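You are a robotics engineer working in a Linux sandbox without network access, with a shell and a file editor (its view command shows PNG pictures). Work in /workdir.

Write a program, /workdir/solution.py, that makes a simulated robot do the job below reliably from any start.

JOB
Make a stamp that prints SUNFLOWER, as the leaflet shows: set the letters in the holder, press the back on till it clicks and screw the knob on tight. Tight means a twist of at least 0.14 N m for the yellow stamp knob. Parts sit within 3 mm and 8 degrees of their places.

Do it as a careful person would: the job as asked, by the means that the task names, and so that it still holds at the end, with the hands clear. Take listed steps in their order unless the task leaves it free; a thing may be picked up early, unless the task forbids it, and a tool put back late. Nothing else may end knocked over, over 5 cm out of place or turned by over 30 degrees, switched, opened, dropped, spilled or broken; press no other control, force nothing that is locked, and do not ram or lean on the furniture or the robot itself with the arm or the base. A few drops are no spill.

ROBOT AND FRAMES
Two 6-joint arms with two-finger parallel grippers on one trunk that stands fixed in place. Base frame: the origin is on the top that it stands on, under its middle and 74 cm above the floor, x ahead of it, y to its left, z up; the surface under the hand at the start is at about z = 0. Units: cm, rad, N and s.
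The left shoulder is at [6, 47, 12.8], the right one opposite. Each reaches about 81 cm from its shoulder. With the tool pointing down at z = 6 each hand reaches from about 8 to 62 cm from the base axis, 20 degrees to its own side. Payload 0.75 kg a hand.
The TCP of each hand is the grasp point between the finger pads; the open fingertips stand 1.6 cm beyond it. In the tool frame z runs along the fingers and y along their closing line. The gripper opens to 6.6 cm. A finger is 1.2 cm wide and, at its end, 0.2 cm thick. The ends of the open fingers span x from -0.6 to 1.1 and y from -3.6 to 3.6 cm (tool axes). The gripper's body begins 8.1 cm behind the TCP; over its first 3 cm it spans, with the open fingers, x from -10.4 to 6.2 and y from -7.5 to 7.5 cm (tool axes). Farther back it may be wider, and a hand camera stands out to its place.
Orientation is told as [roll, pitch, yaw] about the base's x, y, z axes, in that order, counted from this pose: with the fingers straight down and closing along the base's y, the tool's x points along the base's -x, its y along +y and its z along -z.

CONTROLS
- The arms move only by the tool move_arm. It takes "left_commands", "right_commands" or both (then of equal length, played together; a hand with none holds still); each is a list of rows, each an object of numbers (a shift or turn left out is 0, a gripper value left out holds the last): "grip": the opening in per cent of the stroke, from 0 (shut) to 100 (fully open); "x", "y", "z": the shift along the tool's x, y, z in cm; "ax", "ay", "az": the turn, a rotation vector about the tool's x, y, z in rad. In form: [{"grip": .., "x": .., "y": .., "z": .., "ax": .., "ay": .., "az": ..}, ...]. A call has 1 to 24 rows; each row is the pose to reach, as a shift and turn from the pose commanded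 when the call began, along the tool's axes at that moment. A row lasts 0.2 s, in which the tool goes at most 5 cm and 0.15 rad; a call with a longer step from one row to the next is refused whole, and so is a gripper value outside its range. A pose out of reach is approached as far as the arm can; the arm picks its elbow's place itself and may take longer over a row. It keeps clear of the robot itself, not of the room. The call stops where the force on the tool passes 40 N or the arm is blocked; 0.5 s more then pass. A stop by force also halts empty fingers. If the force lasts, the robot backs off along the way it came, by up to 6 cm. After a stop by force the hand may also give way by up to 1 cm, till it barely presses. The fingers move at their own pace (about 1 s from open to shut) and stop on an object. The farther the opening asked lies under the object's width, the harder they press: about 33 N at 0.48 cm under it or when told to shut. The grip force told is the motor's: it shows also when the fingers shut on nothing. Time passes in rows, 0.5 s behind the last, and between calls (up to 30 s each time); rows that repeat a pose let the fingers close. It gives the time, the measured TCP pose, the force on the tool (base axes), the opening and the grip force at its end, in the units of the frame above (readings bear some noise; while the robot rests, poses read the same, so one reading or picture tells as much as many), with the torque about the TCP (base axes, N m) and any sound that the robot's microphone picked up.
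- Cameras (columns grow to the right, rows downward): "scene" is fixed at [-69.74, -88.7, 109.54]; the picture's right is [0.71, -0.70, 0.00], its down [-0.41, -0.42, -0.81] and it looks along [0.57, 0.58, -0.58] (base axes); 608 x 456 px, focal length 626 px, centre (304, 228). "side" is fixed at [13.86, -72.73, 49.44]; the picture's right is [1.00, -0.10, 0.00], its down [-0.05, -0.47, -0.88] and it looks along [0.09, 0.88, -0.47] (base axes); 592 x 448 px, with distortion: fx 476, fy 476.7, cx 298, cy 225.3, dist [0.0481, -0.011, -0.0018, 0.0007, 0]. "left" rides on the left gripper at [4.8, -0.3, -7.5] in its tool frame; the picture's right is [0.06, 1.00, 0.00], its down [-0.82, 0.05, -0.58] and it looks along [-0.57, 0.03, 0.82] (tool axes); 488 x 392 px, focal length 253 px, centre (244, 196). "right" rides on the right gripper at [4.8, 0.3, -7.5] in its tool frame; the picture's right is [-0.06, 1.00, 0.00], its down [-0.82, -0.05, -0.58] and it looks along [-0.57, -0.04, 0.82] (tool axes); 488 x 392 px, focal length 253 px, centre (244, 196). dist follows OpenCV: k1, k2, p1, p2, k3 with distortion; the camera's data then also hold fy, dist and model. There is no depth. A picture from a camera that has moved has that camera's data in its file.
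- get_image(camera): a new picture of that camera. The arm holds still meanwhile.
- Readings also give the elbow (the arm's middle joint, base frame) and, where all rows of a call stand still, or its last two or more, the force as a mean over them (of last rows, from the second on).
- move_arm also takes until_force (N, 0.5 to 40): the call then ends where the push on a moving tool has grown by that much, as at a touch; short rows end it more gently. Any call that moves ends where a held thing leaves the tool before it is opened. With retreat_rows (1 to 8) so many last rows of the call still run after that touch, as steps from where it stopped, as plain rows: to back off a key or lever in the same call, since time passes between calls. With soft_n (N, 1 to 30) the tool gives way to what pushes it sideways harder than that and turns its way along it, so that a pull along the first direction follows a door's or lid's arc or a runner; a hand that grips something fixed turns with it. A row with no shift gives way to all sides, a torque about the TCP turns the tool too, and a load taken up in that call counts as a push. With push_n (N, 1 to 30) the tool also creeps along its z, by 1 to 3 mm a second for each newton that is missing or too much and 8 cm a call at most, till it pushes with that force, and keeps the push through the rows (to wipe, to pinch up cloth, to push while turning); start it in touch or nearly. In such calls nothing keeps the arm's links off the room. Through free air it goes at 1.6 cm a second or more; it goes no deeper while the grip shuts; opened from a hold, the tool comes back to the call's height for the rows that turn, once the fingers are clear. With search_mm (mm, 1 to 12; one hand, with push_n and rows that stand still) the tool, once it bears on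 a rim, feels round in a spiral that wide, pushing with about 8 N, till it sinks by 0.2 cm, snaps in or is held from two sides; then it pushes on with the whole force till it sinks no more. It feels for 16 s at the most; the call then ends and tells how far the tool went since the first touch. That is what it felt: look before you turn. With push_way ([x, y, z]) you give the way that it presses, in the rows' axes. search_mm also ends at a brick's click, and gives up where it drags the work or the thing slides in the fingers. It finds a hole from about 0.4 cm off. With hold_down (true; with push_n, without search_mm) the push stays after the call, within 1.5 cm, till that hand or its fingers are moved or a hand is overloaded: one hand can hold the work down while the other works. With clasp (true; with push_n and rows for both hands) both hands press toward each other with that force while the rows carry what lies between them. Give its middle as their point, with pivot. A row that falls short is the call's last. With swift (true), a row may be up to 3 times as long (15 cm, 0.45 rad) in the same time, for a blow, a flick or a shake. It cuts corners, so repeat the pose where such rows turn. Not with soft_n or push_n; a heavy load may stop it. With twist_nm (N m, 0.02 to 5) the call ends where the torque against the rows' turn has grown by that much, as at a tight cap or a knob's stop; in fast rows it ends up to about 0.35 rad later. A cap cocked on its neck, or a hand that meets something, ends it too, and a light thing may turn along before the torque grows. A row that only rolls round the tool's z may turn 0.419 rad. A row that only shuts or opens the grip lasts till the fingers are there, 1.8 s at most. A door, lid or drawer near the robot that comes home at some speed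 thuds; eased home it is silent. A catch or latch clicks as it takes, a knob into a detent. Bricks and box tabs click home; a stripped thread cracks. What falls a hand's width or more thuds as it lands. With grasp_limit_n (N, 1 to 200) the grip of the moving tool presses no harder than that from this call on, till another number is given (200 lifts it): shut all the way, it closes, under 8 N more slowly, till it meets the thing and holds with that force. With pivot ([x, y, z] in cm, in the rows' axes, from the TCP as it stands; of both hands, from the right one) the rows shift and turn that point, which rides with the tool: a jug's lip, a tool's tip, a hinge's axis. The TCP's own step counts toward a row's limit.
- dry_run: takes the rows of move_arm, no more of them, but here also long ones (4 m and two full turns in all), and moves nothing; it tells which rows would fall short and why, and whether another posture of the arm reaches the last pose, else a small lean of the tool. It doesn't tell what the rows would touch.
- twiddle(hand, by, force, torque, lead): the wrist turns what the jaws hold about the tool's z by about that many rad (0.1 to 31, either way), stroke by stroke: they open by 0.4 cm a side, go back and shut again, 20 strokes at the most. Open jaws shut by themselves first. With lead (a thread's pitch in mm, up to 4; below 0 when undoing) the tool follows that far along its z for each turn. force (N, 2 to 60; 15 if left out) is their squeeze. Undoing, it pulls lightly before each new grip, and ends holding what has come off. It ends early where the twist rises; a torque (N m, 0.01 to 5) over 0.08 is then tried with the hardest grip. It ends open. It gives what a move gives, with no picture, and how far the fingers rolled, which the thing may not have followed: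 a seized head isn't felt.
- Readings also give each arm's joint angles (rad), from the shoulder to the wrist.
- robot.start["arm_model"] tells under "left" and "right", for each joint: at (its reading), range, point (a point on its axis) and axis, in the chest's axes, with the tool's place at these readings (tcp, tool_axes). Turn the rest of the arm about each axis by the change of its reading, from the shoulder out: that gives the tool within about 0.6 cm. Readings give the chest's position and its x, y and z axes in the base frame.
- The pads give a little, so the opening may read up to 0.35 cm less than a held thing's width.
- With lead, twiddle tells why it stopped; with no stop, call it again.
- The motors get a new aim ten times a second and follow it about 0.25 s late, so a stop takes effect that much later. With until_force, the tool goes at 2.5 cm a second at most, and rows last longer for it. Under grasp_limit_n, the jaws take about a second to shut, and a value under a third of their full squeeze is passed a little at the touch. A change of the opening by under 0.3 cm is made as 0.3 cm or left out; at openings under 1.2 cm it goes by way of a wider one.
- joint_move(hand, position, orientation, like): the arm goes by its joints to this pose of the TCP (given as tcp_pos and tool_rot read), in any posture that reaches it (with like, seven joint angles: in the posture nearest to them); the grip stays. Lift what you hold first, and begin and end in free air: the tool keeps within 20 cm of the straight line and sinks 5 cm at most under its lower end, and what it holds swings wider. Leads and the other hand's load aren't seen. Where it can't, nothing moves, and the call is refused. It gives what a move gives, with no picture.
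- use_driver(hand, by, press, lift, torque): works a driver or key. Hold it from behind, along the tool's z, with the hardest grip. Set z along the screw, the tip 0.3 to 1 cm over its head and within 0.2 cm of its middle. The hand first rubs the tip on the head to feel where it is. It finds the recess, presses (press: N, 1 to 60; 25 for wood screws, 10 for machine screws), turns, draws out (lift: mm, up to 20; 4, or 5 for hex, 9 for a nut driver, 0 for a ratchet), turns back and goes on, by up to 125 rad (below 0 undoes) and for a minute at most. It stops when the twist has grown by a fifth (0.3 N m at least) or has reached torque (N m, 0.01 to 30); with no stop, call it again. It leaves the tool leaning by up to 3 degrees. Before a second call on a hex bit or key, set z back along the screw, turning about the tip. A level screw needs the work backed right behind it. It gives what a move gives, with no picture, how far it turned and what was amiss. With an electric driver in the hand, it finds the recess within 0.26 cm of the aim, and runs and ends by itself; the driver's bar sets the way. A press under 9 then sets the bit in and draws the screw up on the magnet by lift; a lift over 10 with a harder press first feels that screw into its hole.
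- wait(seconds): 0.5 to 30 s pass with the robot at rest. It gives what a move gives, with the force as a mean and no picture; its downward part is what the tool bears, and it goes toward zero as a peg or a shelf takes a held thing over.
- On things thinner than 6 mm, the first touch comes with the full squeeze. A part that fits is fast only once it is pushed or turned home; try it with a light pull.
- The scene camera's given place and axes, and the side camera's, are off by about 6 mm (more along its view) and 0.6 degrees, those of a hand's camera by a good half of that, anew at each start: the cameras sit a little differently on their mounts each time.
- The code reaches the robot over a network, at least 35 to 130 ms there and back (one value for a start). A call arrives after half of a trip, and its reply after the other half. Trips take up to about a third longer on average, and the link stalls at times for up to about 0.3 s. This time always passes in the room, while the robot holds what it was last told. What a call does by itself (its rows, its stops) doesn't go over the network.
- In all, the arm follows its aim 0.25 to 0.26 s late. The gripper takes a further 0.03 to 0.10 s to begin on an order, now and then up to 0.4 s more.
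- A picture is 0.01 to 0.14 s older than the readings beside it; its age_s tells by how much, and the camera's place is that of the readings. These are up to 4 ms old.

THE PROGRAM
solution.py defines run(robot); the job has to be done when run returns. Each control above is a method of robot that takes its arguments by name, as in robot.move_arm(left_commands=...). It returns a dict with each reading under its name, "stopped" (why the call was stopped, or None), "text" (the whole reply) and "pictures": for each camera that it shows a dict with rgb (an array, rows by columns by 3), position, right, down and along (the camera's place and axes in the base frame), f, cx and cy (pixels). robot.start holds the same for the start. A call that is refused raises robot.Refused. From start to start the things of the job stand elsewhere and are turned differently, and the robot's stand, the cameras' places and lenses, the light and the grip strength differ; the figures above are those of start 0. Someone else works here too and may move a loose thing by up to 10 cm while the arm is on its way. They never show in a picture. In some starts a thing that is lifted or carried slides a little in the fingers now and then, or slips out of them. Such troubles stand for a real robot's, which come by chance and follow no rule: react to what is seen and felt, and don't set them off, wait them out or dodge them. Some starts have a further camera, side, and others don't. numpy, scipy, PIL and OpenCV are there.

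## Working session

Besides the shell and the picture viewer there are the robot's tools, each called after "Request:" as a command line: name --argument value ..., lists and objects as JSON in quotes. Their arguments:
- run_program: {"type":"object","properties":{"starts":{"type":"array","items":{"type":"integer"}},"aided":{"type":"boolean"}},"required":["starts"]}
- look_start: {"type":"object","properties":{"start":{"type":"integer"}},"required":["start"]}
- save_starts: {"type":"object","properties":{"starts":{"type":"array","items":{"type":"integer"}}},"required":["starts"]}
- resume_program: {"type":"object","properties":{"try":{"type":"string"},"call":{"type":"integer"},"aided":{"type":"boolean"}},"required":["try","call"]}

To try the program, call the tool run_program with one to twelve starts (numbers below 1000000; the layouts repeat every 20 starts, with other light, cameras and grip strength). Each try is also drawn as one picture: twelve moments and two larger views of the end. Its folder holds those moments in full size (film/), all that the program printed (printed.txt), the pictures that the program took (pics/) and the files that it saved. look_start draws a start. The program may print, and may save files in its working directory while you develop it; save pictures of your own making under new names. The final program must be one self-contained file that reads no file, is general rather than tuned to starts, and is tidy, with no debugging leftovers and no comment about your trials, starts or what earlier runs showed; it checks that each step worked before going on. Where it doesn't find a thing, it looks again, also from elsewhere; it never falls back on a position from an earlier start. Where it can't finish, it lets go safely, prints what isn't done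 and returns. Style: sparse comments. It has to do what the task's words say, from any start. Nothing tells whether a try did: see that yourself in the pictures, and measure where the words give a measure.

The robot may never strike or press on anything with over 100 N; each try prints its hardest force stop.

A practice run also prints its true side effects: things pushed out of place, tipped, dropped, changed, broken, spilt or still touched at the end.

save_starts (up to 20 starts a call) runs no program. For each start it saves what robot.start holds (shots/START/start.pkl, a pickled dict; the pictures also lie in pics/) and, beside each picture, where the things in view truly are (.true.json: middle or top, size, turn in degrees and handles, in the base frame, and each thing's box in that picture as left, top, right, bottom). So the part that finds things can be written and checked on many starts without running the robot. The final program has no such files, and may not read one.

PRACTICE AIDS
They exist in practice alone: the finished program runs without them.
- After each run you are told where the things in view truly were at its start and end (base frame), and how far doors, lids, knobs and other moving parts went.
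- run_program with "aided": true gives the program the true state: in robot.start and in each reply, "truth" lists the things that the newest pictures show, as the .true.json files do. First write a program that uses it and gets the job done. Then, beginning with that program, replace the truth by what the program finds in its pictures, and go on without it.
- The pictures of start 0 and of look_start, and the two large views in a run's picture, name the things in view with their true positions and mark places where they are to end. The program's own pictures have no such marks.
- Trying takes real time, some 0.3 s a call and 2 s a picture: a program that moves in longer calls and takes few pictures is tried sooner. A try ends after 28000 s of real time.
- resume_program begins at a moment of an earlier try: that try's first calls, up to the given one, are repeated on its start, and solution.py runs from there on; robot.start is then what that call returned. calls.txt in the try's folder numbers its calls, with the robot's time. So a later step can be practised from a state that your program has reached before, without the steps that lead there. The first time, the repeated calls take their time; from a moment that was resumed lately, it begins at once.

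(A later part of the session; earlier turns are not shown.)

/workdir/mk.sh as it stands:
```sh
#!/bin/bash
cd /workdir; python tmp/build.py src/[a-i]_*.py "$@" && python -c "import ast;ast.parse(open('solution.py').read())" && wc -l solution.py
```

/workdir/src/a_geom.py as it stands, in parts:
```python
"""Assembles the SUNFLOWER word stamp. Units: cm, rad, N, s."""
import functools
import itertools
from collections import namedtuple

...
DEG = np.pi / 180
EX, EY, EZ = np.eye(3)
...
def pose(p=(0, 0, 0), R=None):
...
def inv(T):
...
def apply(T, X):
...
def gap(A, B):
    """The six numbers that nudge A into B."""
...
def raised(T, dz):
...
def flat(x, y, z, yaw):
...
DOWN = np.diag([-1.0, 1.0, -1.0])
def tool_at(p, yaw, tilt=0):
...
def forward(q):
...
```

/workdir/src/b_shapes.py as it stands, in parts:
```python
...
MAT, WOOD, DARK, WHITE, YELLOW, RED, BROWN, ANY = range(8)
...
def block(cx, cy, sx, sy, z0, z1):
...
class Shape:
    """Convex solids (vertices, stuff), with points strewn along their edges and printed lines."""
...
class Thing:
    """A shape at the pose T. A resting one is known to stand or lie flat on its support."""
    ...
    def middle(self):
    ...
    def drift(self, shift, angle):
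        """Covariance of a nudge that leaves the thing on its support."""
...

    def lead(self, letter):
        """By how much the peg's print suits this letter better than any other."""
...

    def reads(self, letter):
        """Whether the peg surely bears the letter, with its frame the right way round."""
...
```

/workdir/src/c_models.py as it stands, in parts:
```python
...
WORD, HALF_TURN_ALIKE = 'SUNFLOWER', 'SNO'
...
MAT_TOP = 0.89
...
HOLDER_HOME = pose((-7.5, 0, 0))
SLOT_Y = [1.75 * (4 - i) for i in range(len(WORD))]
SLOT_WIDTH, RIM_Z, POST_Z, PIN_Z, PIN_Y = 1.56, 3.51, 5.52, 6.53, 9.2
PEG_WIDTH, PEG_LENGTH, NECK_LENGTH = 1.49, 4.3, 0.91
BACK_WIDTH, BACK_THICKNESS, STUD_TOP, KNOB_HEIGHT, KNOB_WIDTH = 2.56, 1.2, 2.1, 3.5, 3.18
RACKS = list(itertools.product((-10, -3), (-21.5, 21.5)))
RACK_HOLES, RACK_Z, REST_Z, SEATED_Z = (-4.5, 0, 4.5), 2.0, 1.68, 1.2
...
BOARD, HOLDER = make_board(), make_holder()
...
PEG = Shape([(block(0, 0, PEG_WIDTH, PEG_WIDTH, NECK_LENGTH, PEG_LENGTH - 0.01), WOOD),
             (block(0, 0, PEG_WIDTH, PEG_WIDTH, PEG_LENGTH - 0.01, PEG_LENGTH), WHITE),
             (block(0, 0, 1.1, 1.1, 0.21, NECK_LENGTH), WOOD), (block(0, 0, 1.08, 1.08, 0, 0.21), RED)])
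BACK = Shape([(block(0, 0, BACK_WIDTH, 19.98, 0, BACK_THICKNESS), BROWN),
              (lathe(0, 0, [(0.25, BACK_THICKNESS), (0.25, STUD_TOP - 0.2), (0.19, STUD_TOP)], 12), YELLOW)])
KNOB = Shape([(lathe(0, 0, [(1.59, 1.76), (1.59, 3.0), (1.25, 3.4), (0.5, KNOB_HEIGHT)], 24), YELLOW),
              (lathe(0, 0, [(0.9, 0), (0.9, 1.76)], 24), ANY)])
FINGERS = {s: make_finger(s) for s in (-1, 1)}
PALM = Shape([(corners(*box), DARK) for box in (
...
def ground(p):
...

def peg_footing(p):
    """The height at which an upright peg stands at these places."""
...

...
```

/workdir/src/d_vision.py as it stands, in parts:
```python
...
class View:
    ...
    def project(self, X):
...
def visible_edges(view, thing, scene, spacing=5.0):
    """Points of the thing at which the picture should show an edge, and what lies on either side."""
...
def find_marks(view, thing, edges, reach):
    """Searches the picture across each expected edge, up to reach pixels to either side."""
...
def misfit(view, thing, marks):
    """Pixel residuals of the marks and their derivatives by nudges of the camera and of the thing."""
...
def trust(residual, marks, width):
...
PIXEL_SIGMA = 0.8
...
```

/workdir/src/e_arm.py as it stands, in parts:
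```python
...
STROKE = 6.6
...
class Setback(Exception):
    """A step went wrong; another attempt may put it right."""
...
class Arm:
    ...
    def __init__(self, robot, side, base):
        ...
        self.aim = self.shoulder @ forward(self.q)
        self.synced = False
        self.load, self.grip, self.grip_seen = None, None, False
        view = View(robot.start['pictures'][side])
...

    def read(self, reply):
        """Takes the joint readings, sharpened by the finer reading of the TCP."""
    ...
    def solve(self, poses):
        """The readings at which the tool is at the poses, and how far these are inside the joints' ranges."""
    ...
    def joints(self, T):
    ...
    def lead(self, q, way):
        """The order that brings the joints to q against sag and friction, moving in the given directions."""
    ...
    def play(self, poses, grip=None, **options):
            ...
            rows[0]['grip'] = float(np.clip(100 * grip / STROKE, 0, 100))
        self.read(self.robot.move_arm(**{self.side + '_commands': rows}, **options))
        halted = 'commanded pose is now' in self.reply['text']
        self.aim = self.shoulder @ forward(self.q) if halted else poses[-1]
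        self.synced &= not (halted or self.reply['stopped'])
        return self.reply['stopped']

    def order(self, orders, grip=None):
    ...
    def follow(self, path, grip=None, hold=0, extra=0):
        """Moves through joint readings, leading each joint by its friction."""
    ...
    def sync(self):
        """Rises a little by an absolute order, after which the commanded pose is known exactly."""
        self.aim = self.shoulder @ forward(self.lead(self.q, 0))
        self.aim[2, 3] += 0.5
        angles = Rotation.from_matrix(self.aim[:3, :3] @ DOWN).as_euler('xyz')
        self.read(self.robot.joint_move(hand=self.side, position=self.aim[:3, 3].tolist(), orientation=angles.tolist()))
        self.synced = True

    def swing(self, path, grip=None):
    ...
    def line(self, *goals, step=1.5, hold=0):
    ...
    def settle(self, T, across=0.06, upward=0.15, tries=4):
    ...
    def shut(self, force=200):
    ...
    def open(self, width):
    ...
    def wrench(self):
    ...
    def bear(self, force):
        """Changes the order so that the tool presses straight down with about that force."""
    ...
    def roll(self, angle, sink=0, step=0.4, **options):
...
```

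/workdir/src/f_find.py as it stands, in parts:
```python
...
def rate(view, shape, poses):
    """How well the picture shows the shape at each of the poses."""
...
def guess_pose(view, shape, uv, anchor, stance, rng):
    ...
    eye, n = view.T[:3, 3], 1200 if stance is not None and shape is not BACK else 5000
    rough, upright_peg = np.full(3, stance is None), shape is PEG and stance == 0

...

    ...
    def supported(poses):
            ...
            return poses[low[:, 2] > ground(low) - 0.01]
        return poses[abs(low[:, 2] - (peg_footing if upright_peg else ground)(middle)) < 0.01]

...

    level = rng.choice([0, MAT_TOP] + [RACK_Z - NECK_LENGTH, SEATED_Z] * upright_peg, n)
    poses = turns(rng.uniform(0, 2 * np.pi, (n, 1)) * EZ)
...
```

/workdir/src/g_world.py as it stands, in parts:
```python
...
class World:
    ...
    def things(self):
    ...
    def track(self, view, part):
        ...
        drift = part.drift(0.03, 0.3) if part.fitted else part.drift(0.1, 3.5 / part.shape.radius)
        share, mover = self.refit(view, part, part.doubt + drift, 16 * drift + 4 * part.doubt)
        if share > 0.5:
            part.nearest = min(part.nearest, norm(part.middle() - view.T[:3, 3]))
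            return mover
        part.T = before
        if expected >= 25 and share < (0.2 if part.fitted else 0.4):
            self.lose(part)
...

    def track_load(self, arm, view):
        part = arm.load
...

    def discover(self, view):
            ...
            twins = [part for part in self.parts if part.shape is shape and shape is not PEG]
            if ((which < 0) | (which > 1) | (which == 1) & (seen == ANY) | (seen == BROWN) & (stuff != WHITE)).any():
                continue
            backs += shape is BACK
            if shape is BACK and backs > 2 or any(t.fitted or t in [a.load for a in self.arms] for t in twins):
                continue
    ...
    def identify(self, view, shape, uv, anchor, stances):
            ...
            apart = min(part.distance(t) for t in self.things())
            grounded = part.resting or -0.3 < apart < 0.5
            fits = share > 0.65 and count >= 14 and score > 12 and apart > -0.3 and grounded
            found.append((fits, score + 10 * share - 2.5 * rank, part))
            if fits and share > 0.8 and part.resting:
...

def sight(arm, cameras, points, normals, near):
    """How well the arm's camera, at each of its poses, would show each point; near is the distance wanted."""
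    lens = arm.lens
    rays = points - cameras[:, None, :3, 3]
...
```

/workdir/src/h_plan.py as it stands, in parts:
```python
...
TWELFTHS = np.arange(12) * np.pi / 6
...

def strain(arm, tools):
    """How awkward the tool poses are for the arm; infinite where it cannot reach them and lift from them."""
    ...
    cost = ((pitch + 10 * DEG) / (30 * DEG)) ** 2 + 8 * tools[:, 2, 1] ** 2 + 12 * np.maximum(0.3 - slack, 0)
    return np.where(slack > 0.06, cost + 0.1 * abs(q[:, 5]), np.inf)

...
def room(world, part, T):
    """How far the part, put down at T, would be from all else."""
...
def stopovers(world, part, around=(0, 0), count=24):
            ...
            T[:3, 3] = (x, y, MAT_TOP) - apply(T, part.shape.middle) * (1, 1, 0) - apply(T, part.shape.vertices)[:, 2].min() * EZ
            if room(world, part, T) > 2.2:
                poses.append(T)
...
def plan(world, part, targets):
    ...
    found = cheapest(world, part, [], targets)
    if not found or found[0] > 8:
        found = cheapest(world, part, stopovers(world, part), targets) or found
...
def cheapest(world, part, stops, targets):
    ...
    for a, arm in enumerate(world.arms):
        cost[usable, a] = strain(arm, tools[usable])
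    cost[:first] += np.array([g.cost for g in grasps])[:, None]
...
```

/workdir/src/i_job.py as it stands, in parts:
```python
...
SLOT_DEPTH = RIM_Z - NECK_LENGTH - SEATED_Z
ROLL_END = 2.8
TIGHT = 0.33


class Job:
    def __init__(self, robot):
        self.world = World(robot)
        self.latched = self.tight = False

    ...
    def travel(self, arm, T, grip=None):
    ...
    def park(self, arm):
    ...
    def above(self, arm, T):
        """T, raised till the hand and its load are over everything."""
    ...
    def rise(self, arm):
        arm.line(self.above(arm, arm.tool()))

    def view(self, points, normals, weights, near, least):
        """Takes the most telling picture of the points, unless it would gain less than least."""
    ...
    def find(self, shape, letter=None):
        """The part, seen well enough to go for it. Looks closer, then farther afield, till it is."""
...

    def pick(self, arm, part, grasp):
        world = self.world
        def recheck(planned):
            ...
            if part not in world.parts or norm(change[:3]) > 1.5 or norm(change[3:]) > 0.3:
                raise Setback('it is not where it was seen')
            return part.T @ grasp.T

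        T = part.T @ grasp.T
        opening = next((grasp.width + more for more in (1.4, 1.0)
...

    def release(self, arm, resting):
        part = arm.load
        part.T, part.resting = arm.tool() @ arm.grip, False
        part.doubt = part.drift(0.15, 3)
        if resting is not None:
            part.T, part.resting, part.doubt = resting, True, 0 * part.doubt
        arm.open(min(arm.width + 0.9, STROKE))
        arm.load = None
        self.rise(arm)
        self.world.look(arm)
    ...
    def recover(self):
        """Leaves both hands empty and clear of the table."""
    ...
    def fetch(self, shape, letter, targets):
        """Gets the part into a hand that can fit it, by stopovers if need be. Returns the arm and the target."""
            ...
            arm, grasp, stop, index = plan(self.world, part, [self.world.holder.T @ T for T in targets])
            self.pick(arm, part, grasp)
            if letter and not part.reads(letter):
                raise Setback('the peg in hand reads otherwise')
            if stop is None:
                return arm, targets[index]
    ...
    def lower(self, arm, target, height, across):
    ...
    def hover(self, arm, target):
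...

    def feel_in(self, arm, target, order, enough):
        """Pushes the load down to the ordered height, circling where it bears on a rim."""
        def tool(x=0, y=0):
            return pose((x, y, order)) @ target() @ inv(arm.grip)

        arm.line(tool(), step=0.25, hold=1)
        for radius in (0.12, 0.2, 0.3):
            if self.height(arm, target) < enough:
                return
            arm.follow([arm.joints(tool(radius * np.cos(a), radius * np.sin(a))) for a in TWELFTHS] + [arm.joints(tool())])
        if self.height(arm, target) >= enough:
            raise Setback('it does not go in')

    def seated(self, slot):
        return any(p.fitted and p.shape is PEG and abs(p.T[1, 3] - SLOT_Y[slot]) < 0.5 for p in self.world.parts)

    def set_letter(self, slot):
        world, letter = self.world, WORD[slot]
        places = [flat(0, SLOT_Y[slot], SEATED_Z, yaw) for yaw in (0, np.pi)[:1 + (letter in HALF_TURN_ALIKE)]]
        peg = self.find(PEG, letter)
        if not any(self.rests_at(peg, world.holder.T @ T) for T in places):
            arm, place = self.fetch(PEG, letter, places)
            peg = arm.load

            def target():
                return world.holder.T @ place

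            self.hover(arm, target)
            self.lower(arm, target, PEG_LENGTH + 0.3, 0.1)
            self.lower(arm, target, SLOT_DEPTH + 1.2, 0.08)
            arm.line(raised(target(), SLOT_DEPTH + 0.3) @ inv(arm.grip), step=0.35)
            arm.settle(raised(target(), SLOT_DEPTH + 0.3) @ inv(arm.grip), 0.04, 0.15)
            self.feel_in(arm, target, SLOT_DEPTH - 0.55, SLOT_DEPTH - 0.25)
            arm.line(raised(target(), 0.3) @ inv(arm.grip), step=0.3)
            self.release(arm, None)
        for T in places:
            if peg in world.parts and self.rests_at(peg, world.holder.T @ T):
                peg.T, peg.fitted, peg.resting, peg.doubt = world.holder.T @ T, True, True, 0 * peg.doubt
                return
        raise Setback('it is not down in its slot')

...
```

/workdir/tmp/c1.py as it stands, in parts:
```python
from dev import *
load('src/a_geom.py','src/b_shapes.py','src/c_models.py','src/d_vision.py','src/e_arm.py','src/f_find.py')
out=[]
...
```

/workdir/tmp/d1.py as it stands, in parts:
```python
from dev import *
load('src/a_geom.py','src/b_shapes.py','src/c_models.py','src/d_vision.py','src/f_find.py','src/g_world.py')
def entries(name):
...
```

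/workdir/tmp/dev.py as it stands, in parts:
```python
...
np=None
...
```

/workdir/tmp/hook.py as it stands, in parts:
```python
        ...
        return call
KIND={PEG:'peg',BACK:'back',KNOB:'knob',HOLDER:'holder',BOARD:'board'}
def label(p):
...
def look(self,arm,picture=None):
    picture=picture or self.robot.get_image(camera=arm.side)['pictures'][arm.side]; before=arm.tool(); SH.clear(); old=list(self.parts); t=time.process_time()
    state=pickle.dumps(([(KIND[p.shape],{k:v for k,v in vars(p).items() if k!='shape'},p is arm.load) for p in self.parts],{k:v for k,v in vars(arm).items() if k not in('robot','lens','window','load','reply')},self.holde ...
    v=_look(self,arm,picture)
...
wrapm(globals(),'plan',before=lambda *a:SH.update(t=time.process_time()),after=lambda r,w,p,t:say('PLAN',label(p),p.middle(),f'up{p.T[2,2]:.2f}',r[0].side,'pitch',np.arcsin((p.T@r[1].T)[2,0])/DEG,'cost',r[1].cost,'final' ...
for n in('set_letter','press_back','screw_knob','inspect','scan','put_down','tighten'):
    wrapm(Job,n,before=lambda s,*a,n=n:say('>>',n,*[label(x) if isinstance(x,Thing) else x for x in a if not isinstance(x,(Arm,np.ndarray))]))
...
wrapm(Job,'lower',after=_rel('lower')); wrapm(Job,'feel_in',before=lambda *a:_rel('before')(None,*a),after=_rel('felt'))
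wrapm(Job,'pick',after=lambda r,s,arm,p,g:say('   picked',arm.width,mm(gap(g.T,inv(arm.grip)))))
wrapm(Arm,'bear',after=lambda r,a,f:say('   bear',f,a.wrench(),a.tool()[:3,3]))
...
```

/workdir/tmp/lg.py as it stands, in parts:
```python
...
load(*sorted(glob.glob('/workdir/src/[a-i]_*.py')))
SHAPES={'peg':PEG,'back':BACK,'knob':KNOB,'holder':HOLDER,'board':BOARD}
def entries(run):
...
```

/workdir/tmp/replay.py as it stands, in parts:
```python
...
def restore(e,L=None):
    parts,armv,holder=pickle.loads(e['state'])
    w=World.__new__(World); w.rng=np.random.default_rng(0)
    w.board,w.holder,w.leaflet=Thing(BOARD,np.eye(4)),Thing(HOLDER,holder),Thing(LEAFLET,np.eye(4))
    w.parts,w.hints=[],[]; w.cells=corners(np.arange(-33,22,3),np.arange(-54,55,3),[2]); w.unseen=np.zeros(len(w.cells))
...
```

```bash
cd /workdir; cat > tmp/e1.py <<'EOF'
import sys; sys.path.insert(0,'tmp'); from sub import sub
# models
sub('c_models.py',"RACKS = list(","STUD_FOOT = POST_Z + BACK_THICKNESS\nRACKS = list(")
sub('c_models.py',"FINGERS = {s:","""STAMP = Shape(HOLDER.solids + [(v + POST_Z * EZ, stuff) for v, stuff in BACK.solids]
              + [(block(0, 0, PEG_WIDTH, 2 * SLOT_Y[0] + PEG_WIDTH, RIM_Z, POST_Z), WOOD)])
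FINGERS = {s:""")
s=open('src/c_models.py').read(); i=s.index('def peg_footing')
s=s[:i]+'''SEATS = {PEG: np.r_[[(x, y + dy, RACK_Z - NECK_LENGTH) for x, y in RACKS for dy in RACK_HOLES],
                    apply(HOLDER_HOME, [(0, y, SEATED_Z) for y in SLOT_Y])],
         KNOB: apply(HOLDER_HOME, [(0, 0, STUD_FOOT + 0.35)])}


def footing(p, seats):
    """The height at which a part stands at these places."""
    height = ground(p)
    for seat in seats:
        height = np.where(norm(p[..., :2] - seat[:2], axis=-1) < 0.5, seat[2], height)
    return height
'''
open('src/c_models.py','w').write(s)
sub('f_find.py',"rough, upright_peg = np.full(3, stance is None), shape is PEG and stance == 0","rough, seats = np.full(3, stance is None), SEATS.get(shape, ()) if stance == 0 else ()")
sub('f_find.py',"(peg_footing if upright_peg else ground)(middle)","footing(middle, seats)")
sub('f_find.py',"rng.choice([0, MAT_TOP] + [RACK_Z - NECK_LENGTH, SEATED_Z] * upright_peg, n)","rng.choice(sorted({0, MAT_TOP, *(seat[2] for seat in seats)}), n)")
# world
sub('g_world.py',"""        share, mover = self.refit(view, part, part.doubt + drift, 16 * drift + 4 * part.doubt)
        if share > 0.5:
            part.nearest = min(part.nearest, norm(part.middle() - view.T[:3, 3]))
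            return mover
        part.T = before
""","""        share, mover = self.refit(view, part, part.doubt + drift, 16 * drift + 4 * part.doubt)
        if share > 0.5 and self.pinned(view, part):
            part.nearest = min(part.nearest, norm(part.middle() - view.T[:3, 3]))
            return mover
        part.T = before
""")
sub('g_world.py',"""    def track_load(""","""    def pinned(self, view, part):
        \"\"\"Whether the picture by itself tells where the part is.\"\"\"
        edges = visible_edges(view, part, self.things(), 3.0)
        marks = find_marks(view, part, edges, 1.5)
        residual, _, J = misfit(view, part, marks)
        loose = part.drift(2, 60 / part.shape.radius) + part.doubt
        doubt = np.linalg.inv(J.T * trust(residual, marks, 1.5) @ J / PIXEL_SIGMA ** 2 + np.linalg.inv(loose))
        return np.trace(doubt[:3, :3]) < 0.4 ** 2

    def track_load(""")
sub('g_world.py',"(seen == BROWN) & (stuff != WHITE)).any()","(seen == BROWN) & (stuff in (RED, BROWN))).any()")
sub('g_world.py',"if shape is BACK and backs > 2 or any(t.fitted or t in [a.load for a in self.arms] for t in twins):","if shape is BACK and (backs > 2 or self.holder.shape is STAMP) or any(a.load in twins for a in self.arms):")
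sub('g_world.py',"""            grounded = part.resting or -0.3 < apart < 0.5
            fits = share > 0.65 and count >= 14 and score > 12 and apart > -0.3 and grounded
""","""            fits = (share > 0.65 and count >= 14 and score > 12 and apart > -0.3
                    and (part.resting or apart < 0.5 and self.plausible(view, part, count)))
""")
sub('g_world.py',"""

def sight(""","""
    def plausible(self, view, part, count):
        \"\"\"A part in a free pose has to be seen well, and above the ground.\"\"\"
        corners_ = apply(part.T, part.shape.vertices)
        return ((corners_[:, 2] > ground(corners_) - 0.3).all() and (part.shape is BACK or part.nearest < 26)
                and count > 0.45 * len(visible_edges(view, part, [], 5.0 if part.shape is BACK else 3.0).points))


def sight(""")
EOF
python tmp/e1.py; cat tmp/sub.py; cat > tmp/t2.py <<'EOF'
from replay import *
L=entries('018')
for i in list(range(0,130,3)):
    e=L[i]; w,a=restore(e); v=mkview(e); out=[]
    for part in w.parts:
        if part is a.load: continue
        uv,d=v.project(part.middle())
        edges = visible_edges(v, part, w.things(), 3.0)
        if len(edges.points)<14: continue
        marks = find_marks(v, part, edges, 1.5); residual, _, J = misfit(v, part, marks)
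        loose = part.drift(2, 60 / part.shape.radius) + part.doubt
        doubt = np.linalg.inv(J.T * trust(residual, marks, 1.5) @ J / PIXEL_SIGMA ** 2 + np.linalg.inv(loose))
        out.append(f"{label(part)}{'' if part.resting else '~'}:{len(edges.points)}/{d:.0f}/{np.sqrt(np.trace(doubt[:3,:3])):.2f}")
    print(i,*out)
EOF
python tmp/t2.py
```

```text
def sub(f,a,b):
    f='/workdir/src/'+f if '/' not in f else f
    s=open(f).read(); assert s.count(a)==1,(f,a,s.count(a)); open(f,'w').write(s.replace(a,b))
0
3 l?:20/20/0.11 s?:43/21/0.11 knob:24/21/0.09 W:54/21/0.09 back~:184/22/0.17
6 S:20/23/0.32 o?:37/25/0.11 knob:28/24/0.10 back~:158/25/0.15
9 S:112/13/0.06 knob:49/19/0.12 W:36/10/0.10 back~:142/21/0.17
12 R:49/28/0.15 F:39/33/0.19 O:66/18/0.11 knob:50/13/0.08 N:57/23/0.12 E:129/14/0.08
15 R:44/28/0.16 F:39/33/0.19 O:72/18/0.11 knob:36/13/0.09 N:77/22/0.11 E:82/14/0.11
18 d?:26/31/0.25 R:46/30/0.21 F:32/35/0.27 S:115/13/0.11 O:30/21/0.19 knob:86/15/0.07 E:148/15/0.07
21 L:54/21/0.11 knob:52/17/0.08 back~:53/23/1.00 E:116/16/0.08
24 knob:32/16/0.09 W:64/25/0.17 Y:21/30/0.77 back~:28/23/1.16 E:131/15/0.08 e?~:19/18/1.94 y?~:60/23/1.41
27 L:64/17/0.14 S~:111/11/0.16 W:70/23/0.19 E:67/13/0.09 w?~:55/16/1.52
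30 knob:29/18/0.09 W:54/26/0.16 Y:30/32/0.20 back~:51/24/0.99 E:136/16/0.08
33 U:112/14/0.09
36 R:41/29/0.17 F:36/34/0.20 S:74/16/0.12 O:105/20/0.11 knob:69/14/0.07 N:35/24/0.13 E:138/15/0.07
39 d?:32/29/0.25 R:40/28/0.19 A:40/26/0.19 F:38/33/0.23 S:40/14/0.11 O:62/18/0.13 knob:71/12/0.06 U~:83/13/0.28 E:118/13/0.07
42 L:32/31/0.19 O:14/24/1.61 Y:17/46/0.34
45 S:135/10/0.07 knob:69/13/0.06 W:41/25/0.21 Y:22/32/0.29 back~:56/22/2.24 U:100/11/0.10 E:65/12/0.09
48 S:155/8/0.06 knob:84/11/0.05 W:66/23/0.24 Y:27/30/0.33 back~:14/20/2.48 N~:94/11/0.22 U:115/10/0.08 l?~:39/25/1.69
51 S:114/11/0.09 knob:52/14/0.07 W:16/27/0.31 Y:15/33/0.27 back~:93/23/1.07 U:96/12/0.09 E:89/13/0.09 w?~:64/17/3.09
54 S:119/11/0.08 knob:51/14/0.07 W:48/26/0.24 Y:29/32/0.23 back~:64/22/1.12 N~:64/13/0.85 U:92/12/0.09 E:114/13/0.08
57 L:24/21/0.14 S:50/12/0.10 knob:51/16/0.08 W:27/28/0.20 Y:14/35/0.34 back~:117/24/0.44 U:70/14/0.10 E:106/14/0.09 w?~:32/18/2.13
60 S:118/11/0.08 knob:52/14/0.07 W:27/27/0.35 Y:23/33/0.24 back~:87/22/1.08 N~:73/13/0.88 U:95/12/0.09 E:64/13/0.09
63 D:97/17/0.09 R:65/20/0.12 A:26/22/0.17 knob:15/35/0.22 back~:34/46/1.70
66 S:51/9/0.09 knob:67/12/0.06 W:23/25/0.43 Y:20/31/0.32 back~:57/22/2.27 N:99/11/0.10 U:126/10/0.08
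69 F~:97/11/0.26 S:76/7/0.08 knob:99/10/0.05 W:63/23/0.36 back~:22/20/2.48 N:114/10/0.08 U:143/8/0.07 l?~:25/27/2.81
72 L:30/18/0.19 knob:68/13/0.07 W:14/26/0.38 back~:94/23/1.11 N:95/13/0.09 U:114/11/0.09
75 F~:81/13/0.26 S:35/10/0.10 knob:47/13/0.07 W:57/25/0.30 Y:16/31/0.76 back~:89/23/2.24 N:88/12/0.09 U:105/11/0.09
78 L:70/19/0.17 knob:54/14/0.08 W:14/26/0.21 back~:120/24/0.83 N:69/14/0.10 U:52/12/0.10
81 L:24/18/0.17 F~:87/13/0.51 knob:74/12/0.06 W:53/25/0.21 back~:88/22/1.10 N:97/12/0.09 U:118/11/0.09 l?~:19/32/1.88
84 W:97/13/0.12 E:89/19/0.10
87 F:100/11/0.10 knob:72/10/0.06 W:25/23/0.22 back~:67/20/1.02 N:118/10/0.08 U:51/9/0.09 l?~:15/30/1.91
90 L~:96/11/0.26 F:116/10/0.08 knob:112/9/0.04 W:65/21/0.23 back~:21/19/2.33 N:142/8/0.07 U:76/7/0.08 l?~:17/28/2.77
93 F:93/13/0.09 knob:54/12/0.08 back~:96/21/1.89 N:107/11/0.09
96 O:110/14/0.08 back~:99/18/0.56
99 L:70/14/0.10 F:56/12/0.10 back~:146/20/0.46
102 L:96/12/0.09 F:116/11/0.09 O~:74/13/0.51 knob:22/10/0.09 W:47/22/0.16 back~:92/18/0.89
105 back~:125/23/0.53 Y~:87/18/0.17
108 D:15/35/2.02 R:35/34/0.33 A:29/32/0.27 S:15/20/0.16 back~:41/11/0.88 E:61/20/0.12
111 E:148/11/0.05
114 O:108/11/0.09 W:91/13/0.09 back~:132/16/0.39
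117 D:155/12/0.05 R:112/14/0.12 A:27/16/0.16
120 W:58/12/0.10 back~:110/16/0.59 E:89/14/0.10
123 R~:84/13/0.84 W:117/11/0.09 back~:78/14/0.74 E:98/12/0.09
126 F:15/18/0.23 knob:20/20/0.12
129 D:23/34/0.29 A:33/30/0.19 knob:39/17/0.08 back~:178/12/0.06
```

```bash
cd /workdir; cat > tmp/e2.py <<'EOF'
import sys; sys.path.insert(0,'tmp'); from sub import sub
sub('g_world.py',"""        if share > 0.5 and self.pinned(view, part):
            part.nearest = min(part.nearest, norm(part.middle() - view.T[:3, 3]))
            return mover
""","""        distance = norm(part.middle() - view.T[:3, 3])
        if share > 0.5 and (distance < 17 and expected >= 50 or self.pinned(view, part)):
            part.nearest = min(part.nearest, distance)
            return mover
""")
sub('g_world.py',"< 0.4 ** 2","< 0.3 ** 2")
sub('g_world.py',"""        corners_ = apply(part.T, part.shape.vertices)
        return ((corners_[:, 2] > ground(corners_) - 0.3).all() and""","""        points = apply(part.T, part.shape.vertices)
        return ((points[:, 2] > ground(points) - 0.3).all() and""")
# plan
sub('h_plan.py',"def strain(arm, tools):","def strain(arm, tools, exact=False):")
sub('h_plan.py',"""    return np.where(slack > 0.06, cost + 0.1 * abs(q[:, 5]), np.inf)""","""    stretch = 30 * np.maximum(1.05 - q[:, 2], 0) * exact
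    return np.where(slack > 0.06, cost + stretch + 0.1 * abs(q[:, 5]), np.inf)""")
sub('h_plan.py',"strain(arm, tools[usable])","strain(arm, tools[usable], np.nonzero(usable)[0] >= first)")
sub('h_plan.py',"found[0] > 8","found[0] > 6")
sub('h_plan.py',"room(world, part, T) > 2.2:","room(world, part, T) > 2.5:")
# arm
sub('e_arm.py',"        self.synced = False\n","        self.synced, self.clicked = False, False\n")
sub('e_arm.py',"""        self.read(self.robot.move_arm(**{self.side + '_commands': rows}, **options))
""","""        try:
            self.read(self.robot.move_arm(**{self.side + '_commands': rows}, **options))
        except self.robot.Refused as refusal:
            raise Setback(f'a move was refused: {refusal}') from None
        self.clicked |= 'snap' in self.reply['text'] or 'click' in self.reply['text']
""")
sub('e_arm.py',"""        self.aim = self.shoulder @ forward(self.lead(self.q, 0))
        self.aim[2, 3] += 0.5
        angles = Rotation.from_matrix(self.aim[:3, :3] @ DOWN).as_euler('xyz')
        self.read(self.robot.joint_move(hand=self.side, position=self.aim[:3, 3].tolist(), orientation=angles.tolist()))
        self.synced = True
""","""        aim = raised(self.shoulder @ forward(self.lead(self.q, 0)), 0.5)
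        angles = Rotation.from_matrix(aim[:3, :3] @ DOWN).as_euler('xyz')
        with contextlib.suppress(self.robot.Refused):
            self.read(self.robot.joint_move(hand=self.side, position=aim[:3, 3].tolist(), orientation=angles.tolist()))
            self.aim, self.synced = aim, True
""")
sub('a_geom.py',"import functools\n","import contextlib\nimport functools\n")
EOF
python tmp/e2.py; grep -n "commanded pose" -r runs/0*/texts.txt runs/0*/printed.txt 2>/dev/null | head -3 | cut -c1-500; ls runs/017_start0 runs/016_start0; tail -n 60 runs/017_start0/solution.py
```

```text
runs/009_start7/texts.txt:30:30 move_arm {'push_n': 4, 'search_mm': 3, 'push_way': [0.30760635263216685, 0.012366848596348403, 0.9514333360126341]} time: 52.2 | the right tool went since the first touch: [0.11, 0.13, -1.09] | stopped in row 3 (right hand): it sank and bears again, or is held from two sides; the commanded pose is now the measured one
runs/009_start7/texts.txt:43:43 move_arm {'push_n': 4, 'search_mm': 3, 'push_way': [0.26798263232548125, 0.008438112466697964, 0.9633867899394848]} time: 73.2 | the right tool went since the first touch: [-0.05, 0.19, -1.39] | stopped in row 3 (right hand): it sank and bears again, or is held from two sides; the commanded pose is now the measured one
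runs/009_start7/texts.txt:55:55 move_arm {'push_n': 4, 'search_mm': 3, 'push_way': [0.33303710650033747, 0.003304852543955153, 0.942907929568707]} time: 97.4 | the right tool went since the first touch: [0.04, -0.32, -1.44] | stopped in row 3 (right hand): it sank and bears again, or is held from two sides; the commanded pose is now the measured one
runs/016_start0:
calls.txt
film
film.png
pics
printed.txt
solution.py

runs/017_start0:
calls.txt
film
film.png
pics
printed.txt
probe.pkl
solution.py
            orders.append(self.lead(q, way) + extra)
            last = np.where(abs(way) == 1, q, last)
        self.goal = path[-1]
        return self.send([self.shoulder @ forward(q) for q in orders + orders[-1:] * hold], grip)

    def jump(self, q):
        """Goes to q by an absolute order, after which the commanded pose is known exactly."""
        aim = self.shoulder @ forward(self.lead(q, np.sign(q - self.q)))
        self.read(self.robot.joint_move(hand=self.side, position=aim[:3, 3].tolist(),
                                        orientation=Rotation.from_matrix(aim[:3, :3] @ DOWN).as_euler('xyz').tolist()))
        self.aim, self.goal = aim, q

    def swing(self, q, grip=None):
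        n = int(np.max(abs(q - self.q) / JOINT_STEP)) + 1
        start = self.q
        done = self.follow([start + (q - start) * t for t in eased(n)], grip)
        if done:
            self.learn_drag(start, q)
        return done

    def line(self, T, step=1.5, grip=None, hold=0):
        start = self.tool()
        d = gap(start, T)
        n = int(max(norm(d[:3]) / step, norm(d[3:]) / 0.1)) + 1
        path = [self.joints(nudge(start, d * t), 0) for t in eased(n)]
        return all(q is not None for q in path) and self.follow(path, grip, hold)

    def settle(self, T, across=0.06, upward=0.15, tries=4):
        q, extra = self.joints(T, 0), np.zeros(6)
        for _ in range(tries):
            miss = T[:3, 3] - self.tool()[:3, 3]
            if q is None or norm(miss[:2]) < across and abs(miss[2]) < upward:
                break
            wanted = q - self.q
            self.follow([q], extra=extra * (extra * wanted > 0))
            extra = np.clip(0.6 * (q - self.q), -0.005, 0.005) * (wanted * (q - self.q) > 0) * [0, 1, 1, 0, 0, 0]


def eased(n):
    """Fractions of a way in about n steps, the first and last ones shorter."""
    steps = np.r_[0.5, np.ones(n - 1), 0.5, 0.25] if n > 1 else np.array([2.0, 1.0])
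    return np.cumsum(steps) / steps.sum()

import pickle
def toolat(p,yaw,tilt=0): return pose(p,turn(yaw*EZ)@DOWN@turn(tilt*EY))
def run(robot):
    arms={h:Arm(robot,h,np.eye(4)) for h in('left','right')}; rng=np.random.default_rng(1); out=[]
    for a in arms.values(): a.jump(a.joints(toolat((34,a.sign*52,28),0)))
    a=arms['left']; a.jump(a.joints(toolat((30,25,20),0)))
    while len(out)<900:
        T=toolat((rng.uniform(7,22),rng.uniform(-8,14),rng.choice([3.5,10,18])),rng.uniform(-np.pi,np.pi),rng.uniform(-.8,.6)); q=a.joints(T)
        if q is None: continue
        V=pose((32-T[0,3],14-T[1,3],14-T[2,3]))@T; qv=a.joints(V)
        if qv is None or abs(qv-q).max()>1.2: continue
        q0=a.q; rows=[dict(zip(('x','y','z','ax','ay','az'),gap(a.aim,X).tolist())) for X in [a.shoulder@forward((q0+qv)/2),V,T]]
        try: r=robot.dry_run(left_commands=rows)['text']
        except robot.Refused as e: r='refused '+str(e)
        out.append((T,q,r))
        if len(out)<5: print(r)
    pickle.dump(out,open('probe.pkl','wb'))
```

```bash
cd /workdir; cat > tmp/e3.py <<'EOF'
import sys; sys.path.insert(0,'tmp'); from sub import sub
sub('b_shapes.py',"""    def lead(self, letter):""","""    def expect(self, T, slide=0):
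        \"\"\"Takes the thing to rest at T, give or take a slide along its z.\"\"\"
        self.T, self.resting, self.doubt = T, True, np.diag(np.r_[slide * EZ, 0 * EZ] ** 2)

    def lead(self, letter):""")
J='i_job.py'
sub(J,"TIGHT = 0.33\n","TIGHT = 0.33\nKNOB_HOLD = inv(tool_at(2.9 * EZ, 0))\n")
sub(J,"self.latched = self.tight = False","self.tight = False")
sub(J,"""        arm.line(self.above(arm, arm.tool()))
""","""        T = self.above(arm, arm.tool())
        if T[2, 3] > arm.tool()[2, 3] + 0.2:
            arm.line(T)
""")
sub(J,"def pick(self, arm, part, grasp):","def pick(self, arm, part, grasp, letter):")
sub(J,"""                raise Setback('it is not where it was seen')
""","""                raise Setback('it is not where it was seen')
            if letter and not part.reads(letter):
                raise Setback('from close by the peg reads otherwise')
""")
sub(J,"""            self.pick(arm, part, grasp)
            if letter and not part.reads(letter):
                raise Setback('the peg in hand reads otherwise')
""","""            self.pick(arm, part, grasp, letter)
""")
sub(J,"""    def release(self, arm, resting):
        part = arm.load
        part.T, part.resting = arm.tool() @ arm.grip, False
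        part.doubt = part.drift(0.15, 3)
        if resting is not None:
            part.T, part.resting, part.doubt = resting, True, 0 * part.doubt
        arm.open(min(arm.width + 0.9, STROKE))
        arm.load = None
""","""    def release(self, arm, T, slide=0):
        arm.open(min(arm.width + 0.9, STROKE))
        arm.load.expect(T, slide)
        arm.load = None
""")
s=open('src/i_job.py').read(); i=s.index("    def feel_in(")
s=s[:i]+'''    def feel_in(self, arm, target, order, enough):
        """Pushes the load down to the ordered height, circling where it bears on a rim. Returns whether it went in."""
        def tool(x=0, y=0):
            return pose((x, y, order)) @ target() @ inv(arm.grip)

        arm.line(tool(), step=0.25, hold=1)
        for radius in (0.12, 0.22):
            if self.height(arm, target) >= enough:
                circle = [tool(radius * np.cos(a), radius * np.sin(a)) for a in TWELFTHS]
                arm.follow([arm.joints(T) for T in circle + [tool()]])
        return self.height(arm, target) < enough

    def target(self, place):
        return lambda: self.world.holder.T @ place

    def rests_at(self, part, place):
        miss = gap(self.world.holder.T @ place, part.T)
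        return part in self.world.parts and norm(miss[:2]) < 0.3 and abs(miss[2]) < 0.3 and norm(miss[3:]) < 8 * DEG

    def unset_slots(self):
        taken = [p.T[1, 3] for p in self.world.parts if p.fitted]
        return [slot for slot, y in enumerate(SLOT_Y) if all(abs(y - other) > 0.5 for other in taken)]

    def set_letter(self, slot):
        letter = WORD[slot]
        places = [flat(0, SLOT_Y[slot], SEATED_Z, yaw) for yaw in (0, np.pi)[:1 + (letter in HALF_TURN_ALIKE)]]
        peg = self.find(PEG, letter)
        if not any(self.rests_at(peg, place) for place in places):
            arm, place = self.fetch(PEG, letter, places)
            peg = arm.load
            self.insert_peg(arm, self.target(place))
        place = next((place for place in places if self.rests_at(peg, place)), None)
        if place is None or not peg.reads(letter):
            raise Setback('it is not down in its slot')
        peg.expect(self.world.holder.T @ place)
        peg.fitted = True

    def insert_peg(self, arm, target):
        self.hover(arm, target)
        self.lower(arm, target, PEG_LENGTH + 0.3, 0.15)
        for _ in range(3):
            self.lower(arm, target, SLOT_DEPTH + 1.2, 0.08)
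            necked = raised(target(), SLOT_DEPTH + 0.3) @ inv(arm.grip)
            arm.line(necked, step=0.35)
            arm.settle(necked, 0.05, 0.2)
            if self.feel_in(arm, target, SLOT_DEPTH - 0.55, SLOT_DEPTH - 0.25):
                arm.line(raised(target(), 0.3) @ inv(arm.grip), step=0.3)
                return self.release(arm, target(), 0.25)
        raise Setback('it does not go in')

    def press_back(self):
        world = self.world
        arm, place = self.fetch(BACK, None, [flat(0, 0, POST_Z, yaw) for yaw in (0, np.pi)])
        target, arm.clicked = self.target(place), False
        self.hover(arm, target)
        if self.unset_slots():
            raise Setback('a letter has left its slot')
        try:
            for _ in range(3):
                self.lower(arm, target, PIN_Z - POST_Z + 0.35, 0.05)
                if self.feel_in(arm, target, 0.1, 0.55):
                    self.press(arm)
                if arm.clicked:
                    return
            raise Setback('it does not click home')
        finally:
            if arm.clicked:
                world.holder.shape = STAMP
                world.parts = [p for p in world.parts if not p.fitted and p is not arm.load]
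                self.release(arm, target())

    def press(self, arm):
        for force in (8, 14, 19, 23, 27, 30, 32):
            if not arm.clicked:
                arm.bear(force)
        arm.bear(10)
        arm.bear(0)

    def knob_height(self, knob):
        """How far the knob, which has to be on the stud, still stands above the back; None where it is not."""
        D = inv(self.world.holder.T) @ knob.T
        height = D[2, 3] - STUD_FOOT
        if knob in self.world.parts and norm(D[:2, 3]) < 0.45 and D[2, 2] > 0.97 and -0.5 < height < 1.2:
            return np.clip(height, 0, 0.75)
        return None

    def wound_back(self, arm, hold):
        """The knob's place on the back at which the wrist has its whole stroke before it."""
        tool = self.world.holder.T @ pose(STUD_FOOT * EZ) @ inv(hold)
        return flat(0, 0, STUD_FOOT, arm.solve(tool[None])[0][0, 5] + ROLL_END)

    def start_knob(self):
        arm, _ = self.fetch(KNOB, None, [flat(0, 0, STUD_FOOT, yaw) for yaw in TWELFTHS])
        knob, target = arm.load, self.target(self.wound_back(arm, arm.grip))
        self.hover(arm, target)
        self.lower(arm, target, STUD_TOP - BACK_THICKNESS + 0.35, 0.04)
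        for height in np.arange(0.75, 0.1, -0.15):
            arm.line(raised(target(), height) @ inv(arm.grip), hold=1)
            if self.height(arm, target) > height + 0.15:
                break
        try:
            self.stroke(arm)
        finally:
            self.release(arm, raised(target(), 0.55), 0.2)
        return knob

    def screw_knob(self):
        world = self.world
        knob = self.find(KNOB)
        if self.knob_height(knob) is None:
            knob = self.start_knob()
        arm = min(world.arms, key=lambda a: norm(a.tool()[:3, 3] - knob.middle()))
        target = self.target(self.wound_back(arm, KNOB_HOLD))

        def tool():
            height = self.knob_height(knob)
            if height is None:
                raise Setback('it is not on the stud')
            knob.expect(raised(target(), height), 0.15)
            return knob.T @ inv(KNOB_HOLD)

        self.travel(arm, self.above(arm, tool()), KNOB_WIDTH + 1.2)
        world.look(arm)
        arm.line(self.above(arm, tool()), tool(), step=0.8)
        stiff = False
        for _ in range(14):
            world.look(arm)
            arm.settle(tool(), 0.08, 0.2)
            try:
                if stiff and self.tighten(arm):
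                    break
                stiff = self.stroke(arm)
            finally:
                arm.open(KNOB_WIDTH + 1.2)
            arm.settle(raised(arm.tool(), (tool() - arm.tool())[2, 3]), 0.3, 0.3, 2)
            arm.roll(-ROLL_END - arm.q[5])
        else:
            raise Setback('it does not get tight')
        self.rise(arm)
        world.look(arm)
        height = self.knob_height(knob)
        if height is None or height > 0.35:
            raise Setback('it has not come down on the back')
        self.tight = True

    def stroke(self, arm):
        """Turns the knob with a light grip. Returns whether it became stiff."""
        arm.shut(15)
        return bool(arm.roll(ROLL_END - arm.q[5], 0.08, 0.25, twist_nm=0.09))

    def tighten(self, arm):
        arm.shut()
        for _ in range(40):
            arm.roll(0.015 if arm.wrench()[5] > 0.1 else 0.04)
            if arm.wrench()[5] > TIGHT:
                return True
        return False

    # The whole job

    def next_step(self):
        if self.world.holder.shape is STAMP:
            return None if self.tight else ('the knob is not tight', self.screw_knob)
        for slot in self.unset_slots():
            return f'the letter {WORD[slot]} is not set', functools.partial(self.set_letter, slot)
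        return 'the back is not on', self.press_back

    def make(self):
        failures = Counter()
        while step := self.next_step():
            lack, do = step
            try:
                self.recover()
                do()
            except Setback as why:
                failures[lack] += 1
                if failures[lack] > 9:
                    print(f'Not done: {lack} ({why}); the steps after it were left out.')
                    return

    def withdraw(self):
        for _ in range(4):
            with contextlib.suppress(Setback):
                self.recover()
                for arm in self.world.arms:
                    self.park(arm)
                return
        print('Not done: the hands could not be drawn back.')


def run(robot):
    job = Job(robot)
    try:
        job.make()
    finally:
        job.withdraw()
'''
open('src/i_job.py','w').write(s)
sub('a_geom.py',"import namedtuple","import Counter, namedtuple")
sub('tmp/hook.py',"HOLDER:'holder',","HOLDER:'holder',STAMP:'stamp',")
sub('tmp/hook.py',"'put_down','tighten')","'put_down','tighten','start_knob')")
sub('tmp/hook.py',"after=lambda r,s,arm,p,g:","after=lambda r,s,arm,p,g,l:")
sub('tmp/hook.py',"'load','reply')},self.holder.T))","'load','reply')},self.holder.T,KIND[self.holder.shape]))")
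sub('tmp/lg.py',"'holder':HOLDER,","'holder':HOLDER,'stamp':STAMP,")
sub('tmp/replay.py',"parts,armv,holder=","parts,armv,holder,*hk=")
sub('tmp/replay.py',"Thing(HOLDER,holder)","Thing(SHAPES[hk[0]] if hk else HOLDER,holder)")
EOF
python tmp/e3.py; cat > tmp/noletters.py <<'EOF'

Job.unset_slots=lambda s:[]
EOF
./mk.sh tmp/hook.py tmp/noletters.py; python tmp/replay.py 018 7 21 23 46 68 105; python tmp/fake.py 0 | tail -12 | cut -c1-200
```

```text
1913 solution.py
7 L:0.99/1 S:0.87/1 knob:0.92/1 W:0.94/1 back~:0.98/1 +f?~:0.00/41
    FALSE [-7.399 -3.379  2.889] [-0.093  0.011  0.996] 0.6928126330431146 [np.float64(-0.1), np.float64(-0.15)]
21 L:1.00/1 S*:0.83/0 knob:1.00/1 back~:0.90/1 E:0.95/1 +l?~:0.00/61
    FALSE [-7.096  0.683  2.764] [-0.259  0.655  0.71 ] 0.7388537829010309 [np.float64(-0.05), np.float64(-0.25)]
23 S*:0.86/1 knob:0.97/1 W:0.88/1 Y:0.88/1 back~:0.92/1 E:0.89/1 r?~:0.85/42 l?~:0.87/66 +a?~:0.00/71
    FALSE [-9.219 -9.233  7.447] [-0.138  0.801 -0.583] 5.514872584618095 [np.float64(2.53), np.float64(0.28)]
46 S:1.00/1 knob:0.98/0 W:0.78/1 Y:0.85/1 back~:0.94/3 N~:0.71/5 U:1.00/1 E:0.75/1
68 F~:0.99/2 S:1.00/1 knob:1.00/0 W:0.85/6 Y:0.88/1 back~:0.90/17 N:0.99/1 U:0.99/1
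105 W*:0.87/2 back~:0.97/1 Y~:0.99/0
   0.0 c0 PLAN l? [-11.49, -3.5, 3.04] up1.00 left pitch 0.01 cost 0.0 final 0.0s
   0.0 c0 PLAN o? [-9.99, 25.97, 3.24] up1.00 left pitch -15.0 cost 0.0 final 0.0s
   0.0 c0 PLAN r? [-7.0, 23.98, 3.04] up1.00 left pitch -0.01 cost 0.0 final 0.0s
   0.0 c0 PLAN a? [-3.01, 21.49, 3.24] up1.00 left pitch 0.0 cost 0.0 final 0.0s
   0.0 c0 PLAN f? [-3.21, 30.29, 3.04] up1.00 left pitch 0.01 cost 0.0 final 0.0s
   0.0 c0 PLAN s? [3.03, -13.98, 3.04] up1.00 right pitch -30.0 cost 0.0 final 0.0s
   0.0 c0 PLAN d? [8.72, 10.81, 3.04] up1.00 left pitch 0.0 cost 0.0 final 0.0s
   0.0 c0 PLAN knob [-2.18, 3.8, 2.64] up1.00 left pitch -0.0 cost 0.0 final 0.0s
   0.0 c0 PLAN W [-4.57, -12.38, 3.04] up1.00 right pitch -30.0 cost 0.5 final 0.0s
   0.0 c0 PLAN y? [-2.97, -21.49, 3.24] up1.00 right pitch -29.99 cost 0.0 final 0.0s
   0.0 c0 PLAN back [8.05, -5.79, 1.9] up1.00 right pitch -14.97 cost 0.4 final 0.0s
```

```bash
cd /workdir; cat > tmp/t3.py <<'EOF'
from replay import *
L=entries(sys.argv[1]); ims=[]
for i in map(int,sys.argv[2:]):
    e=L[i]; w,a,v,old=replay(e)
    for p in w.parts:
        if p not in old and err(e,p)>.5:
            uv=v.project(p.middle())[0]; S=4; r=200
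            for show in ([p],[]):
                im=np.pad(overlay(v,w.things(),show,S,.8),((999,999),(999,999),(0,0))); c=(uv.clip(0,[488,392])*S).astype(int)+999
                ims.append(im[c[1]-r:c[1]+r,c[0]-r:c[0]+r][::-1,::-1].copy())
            print(i,len(visible_edges(v,p,w.things(),3.).points),len(visible_edges(v,p,[],3.).points),rate(v,p.shape,p.T[None]))
grid(ims,4)
EOF
python tmp/t3.py 018 7 21 23
```

```text
7 43 56 [10.27]
21 59 56 [12.279]
23 41 57 [14.871]
```

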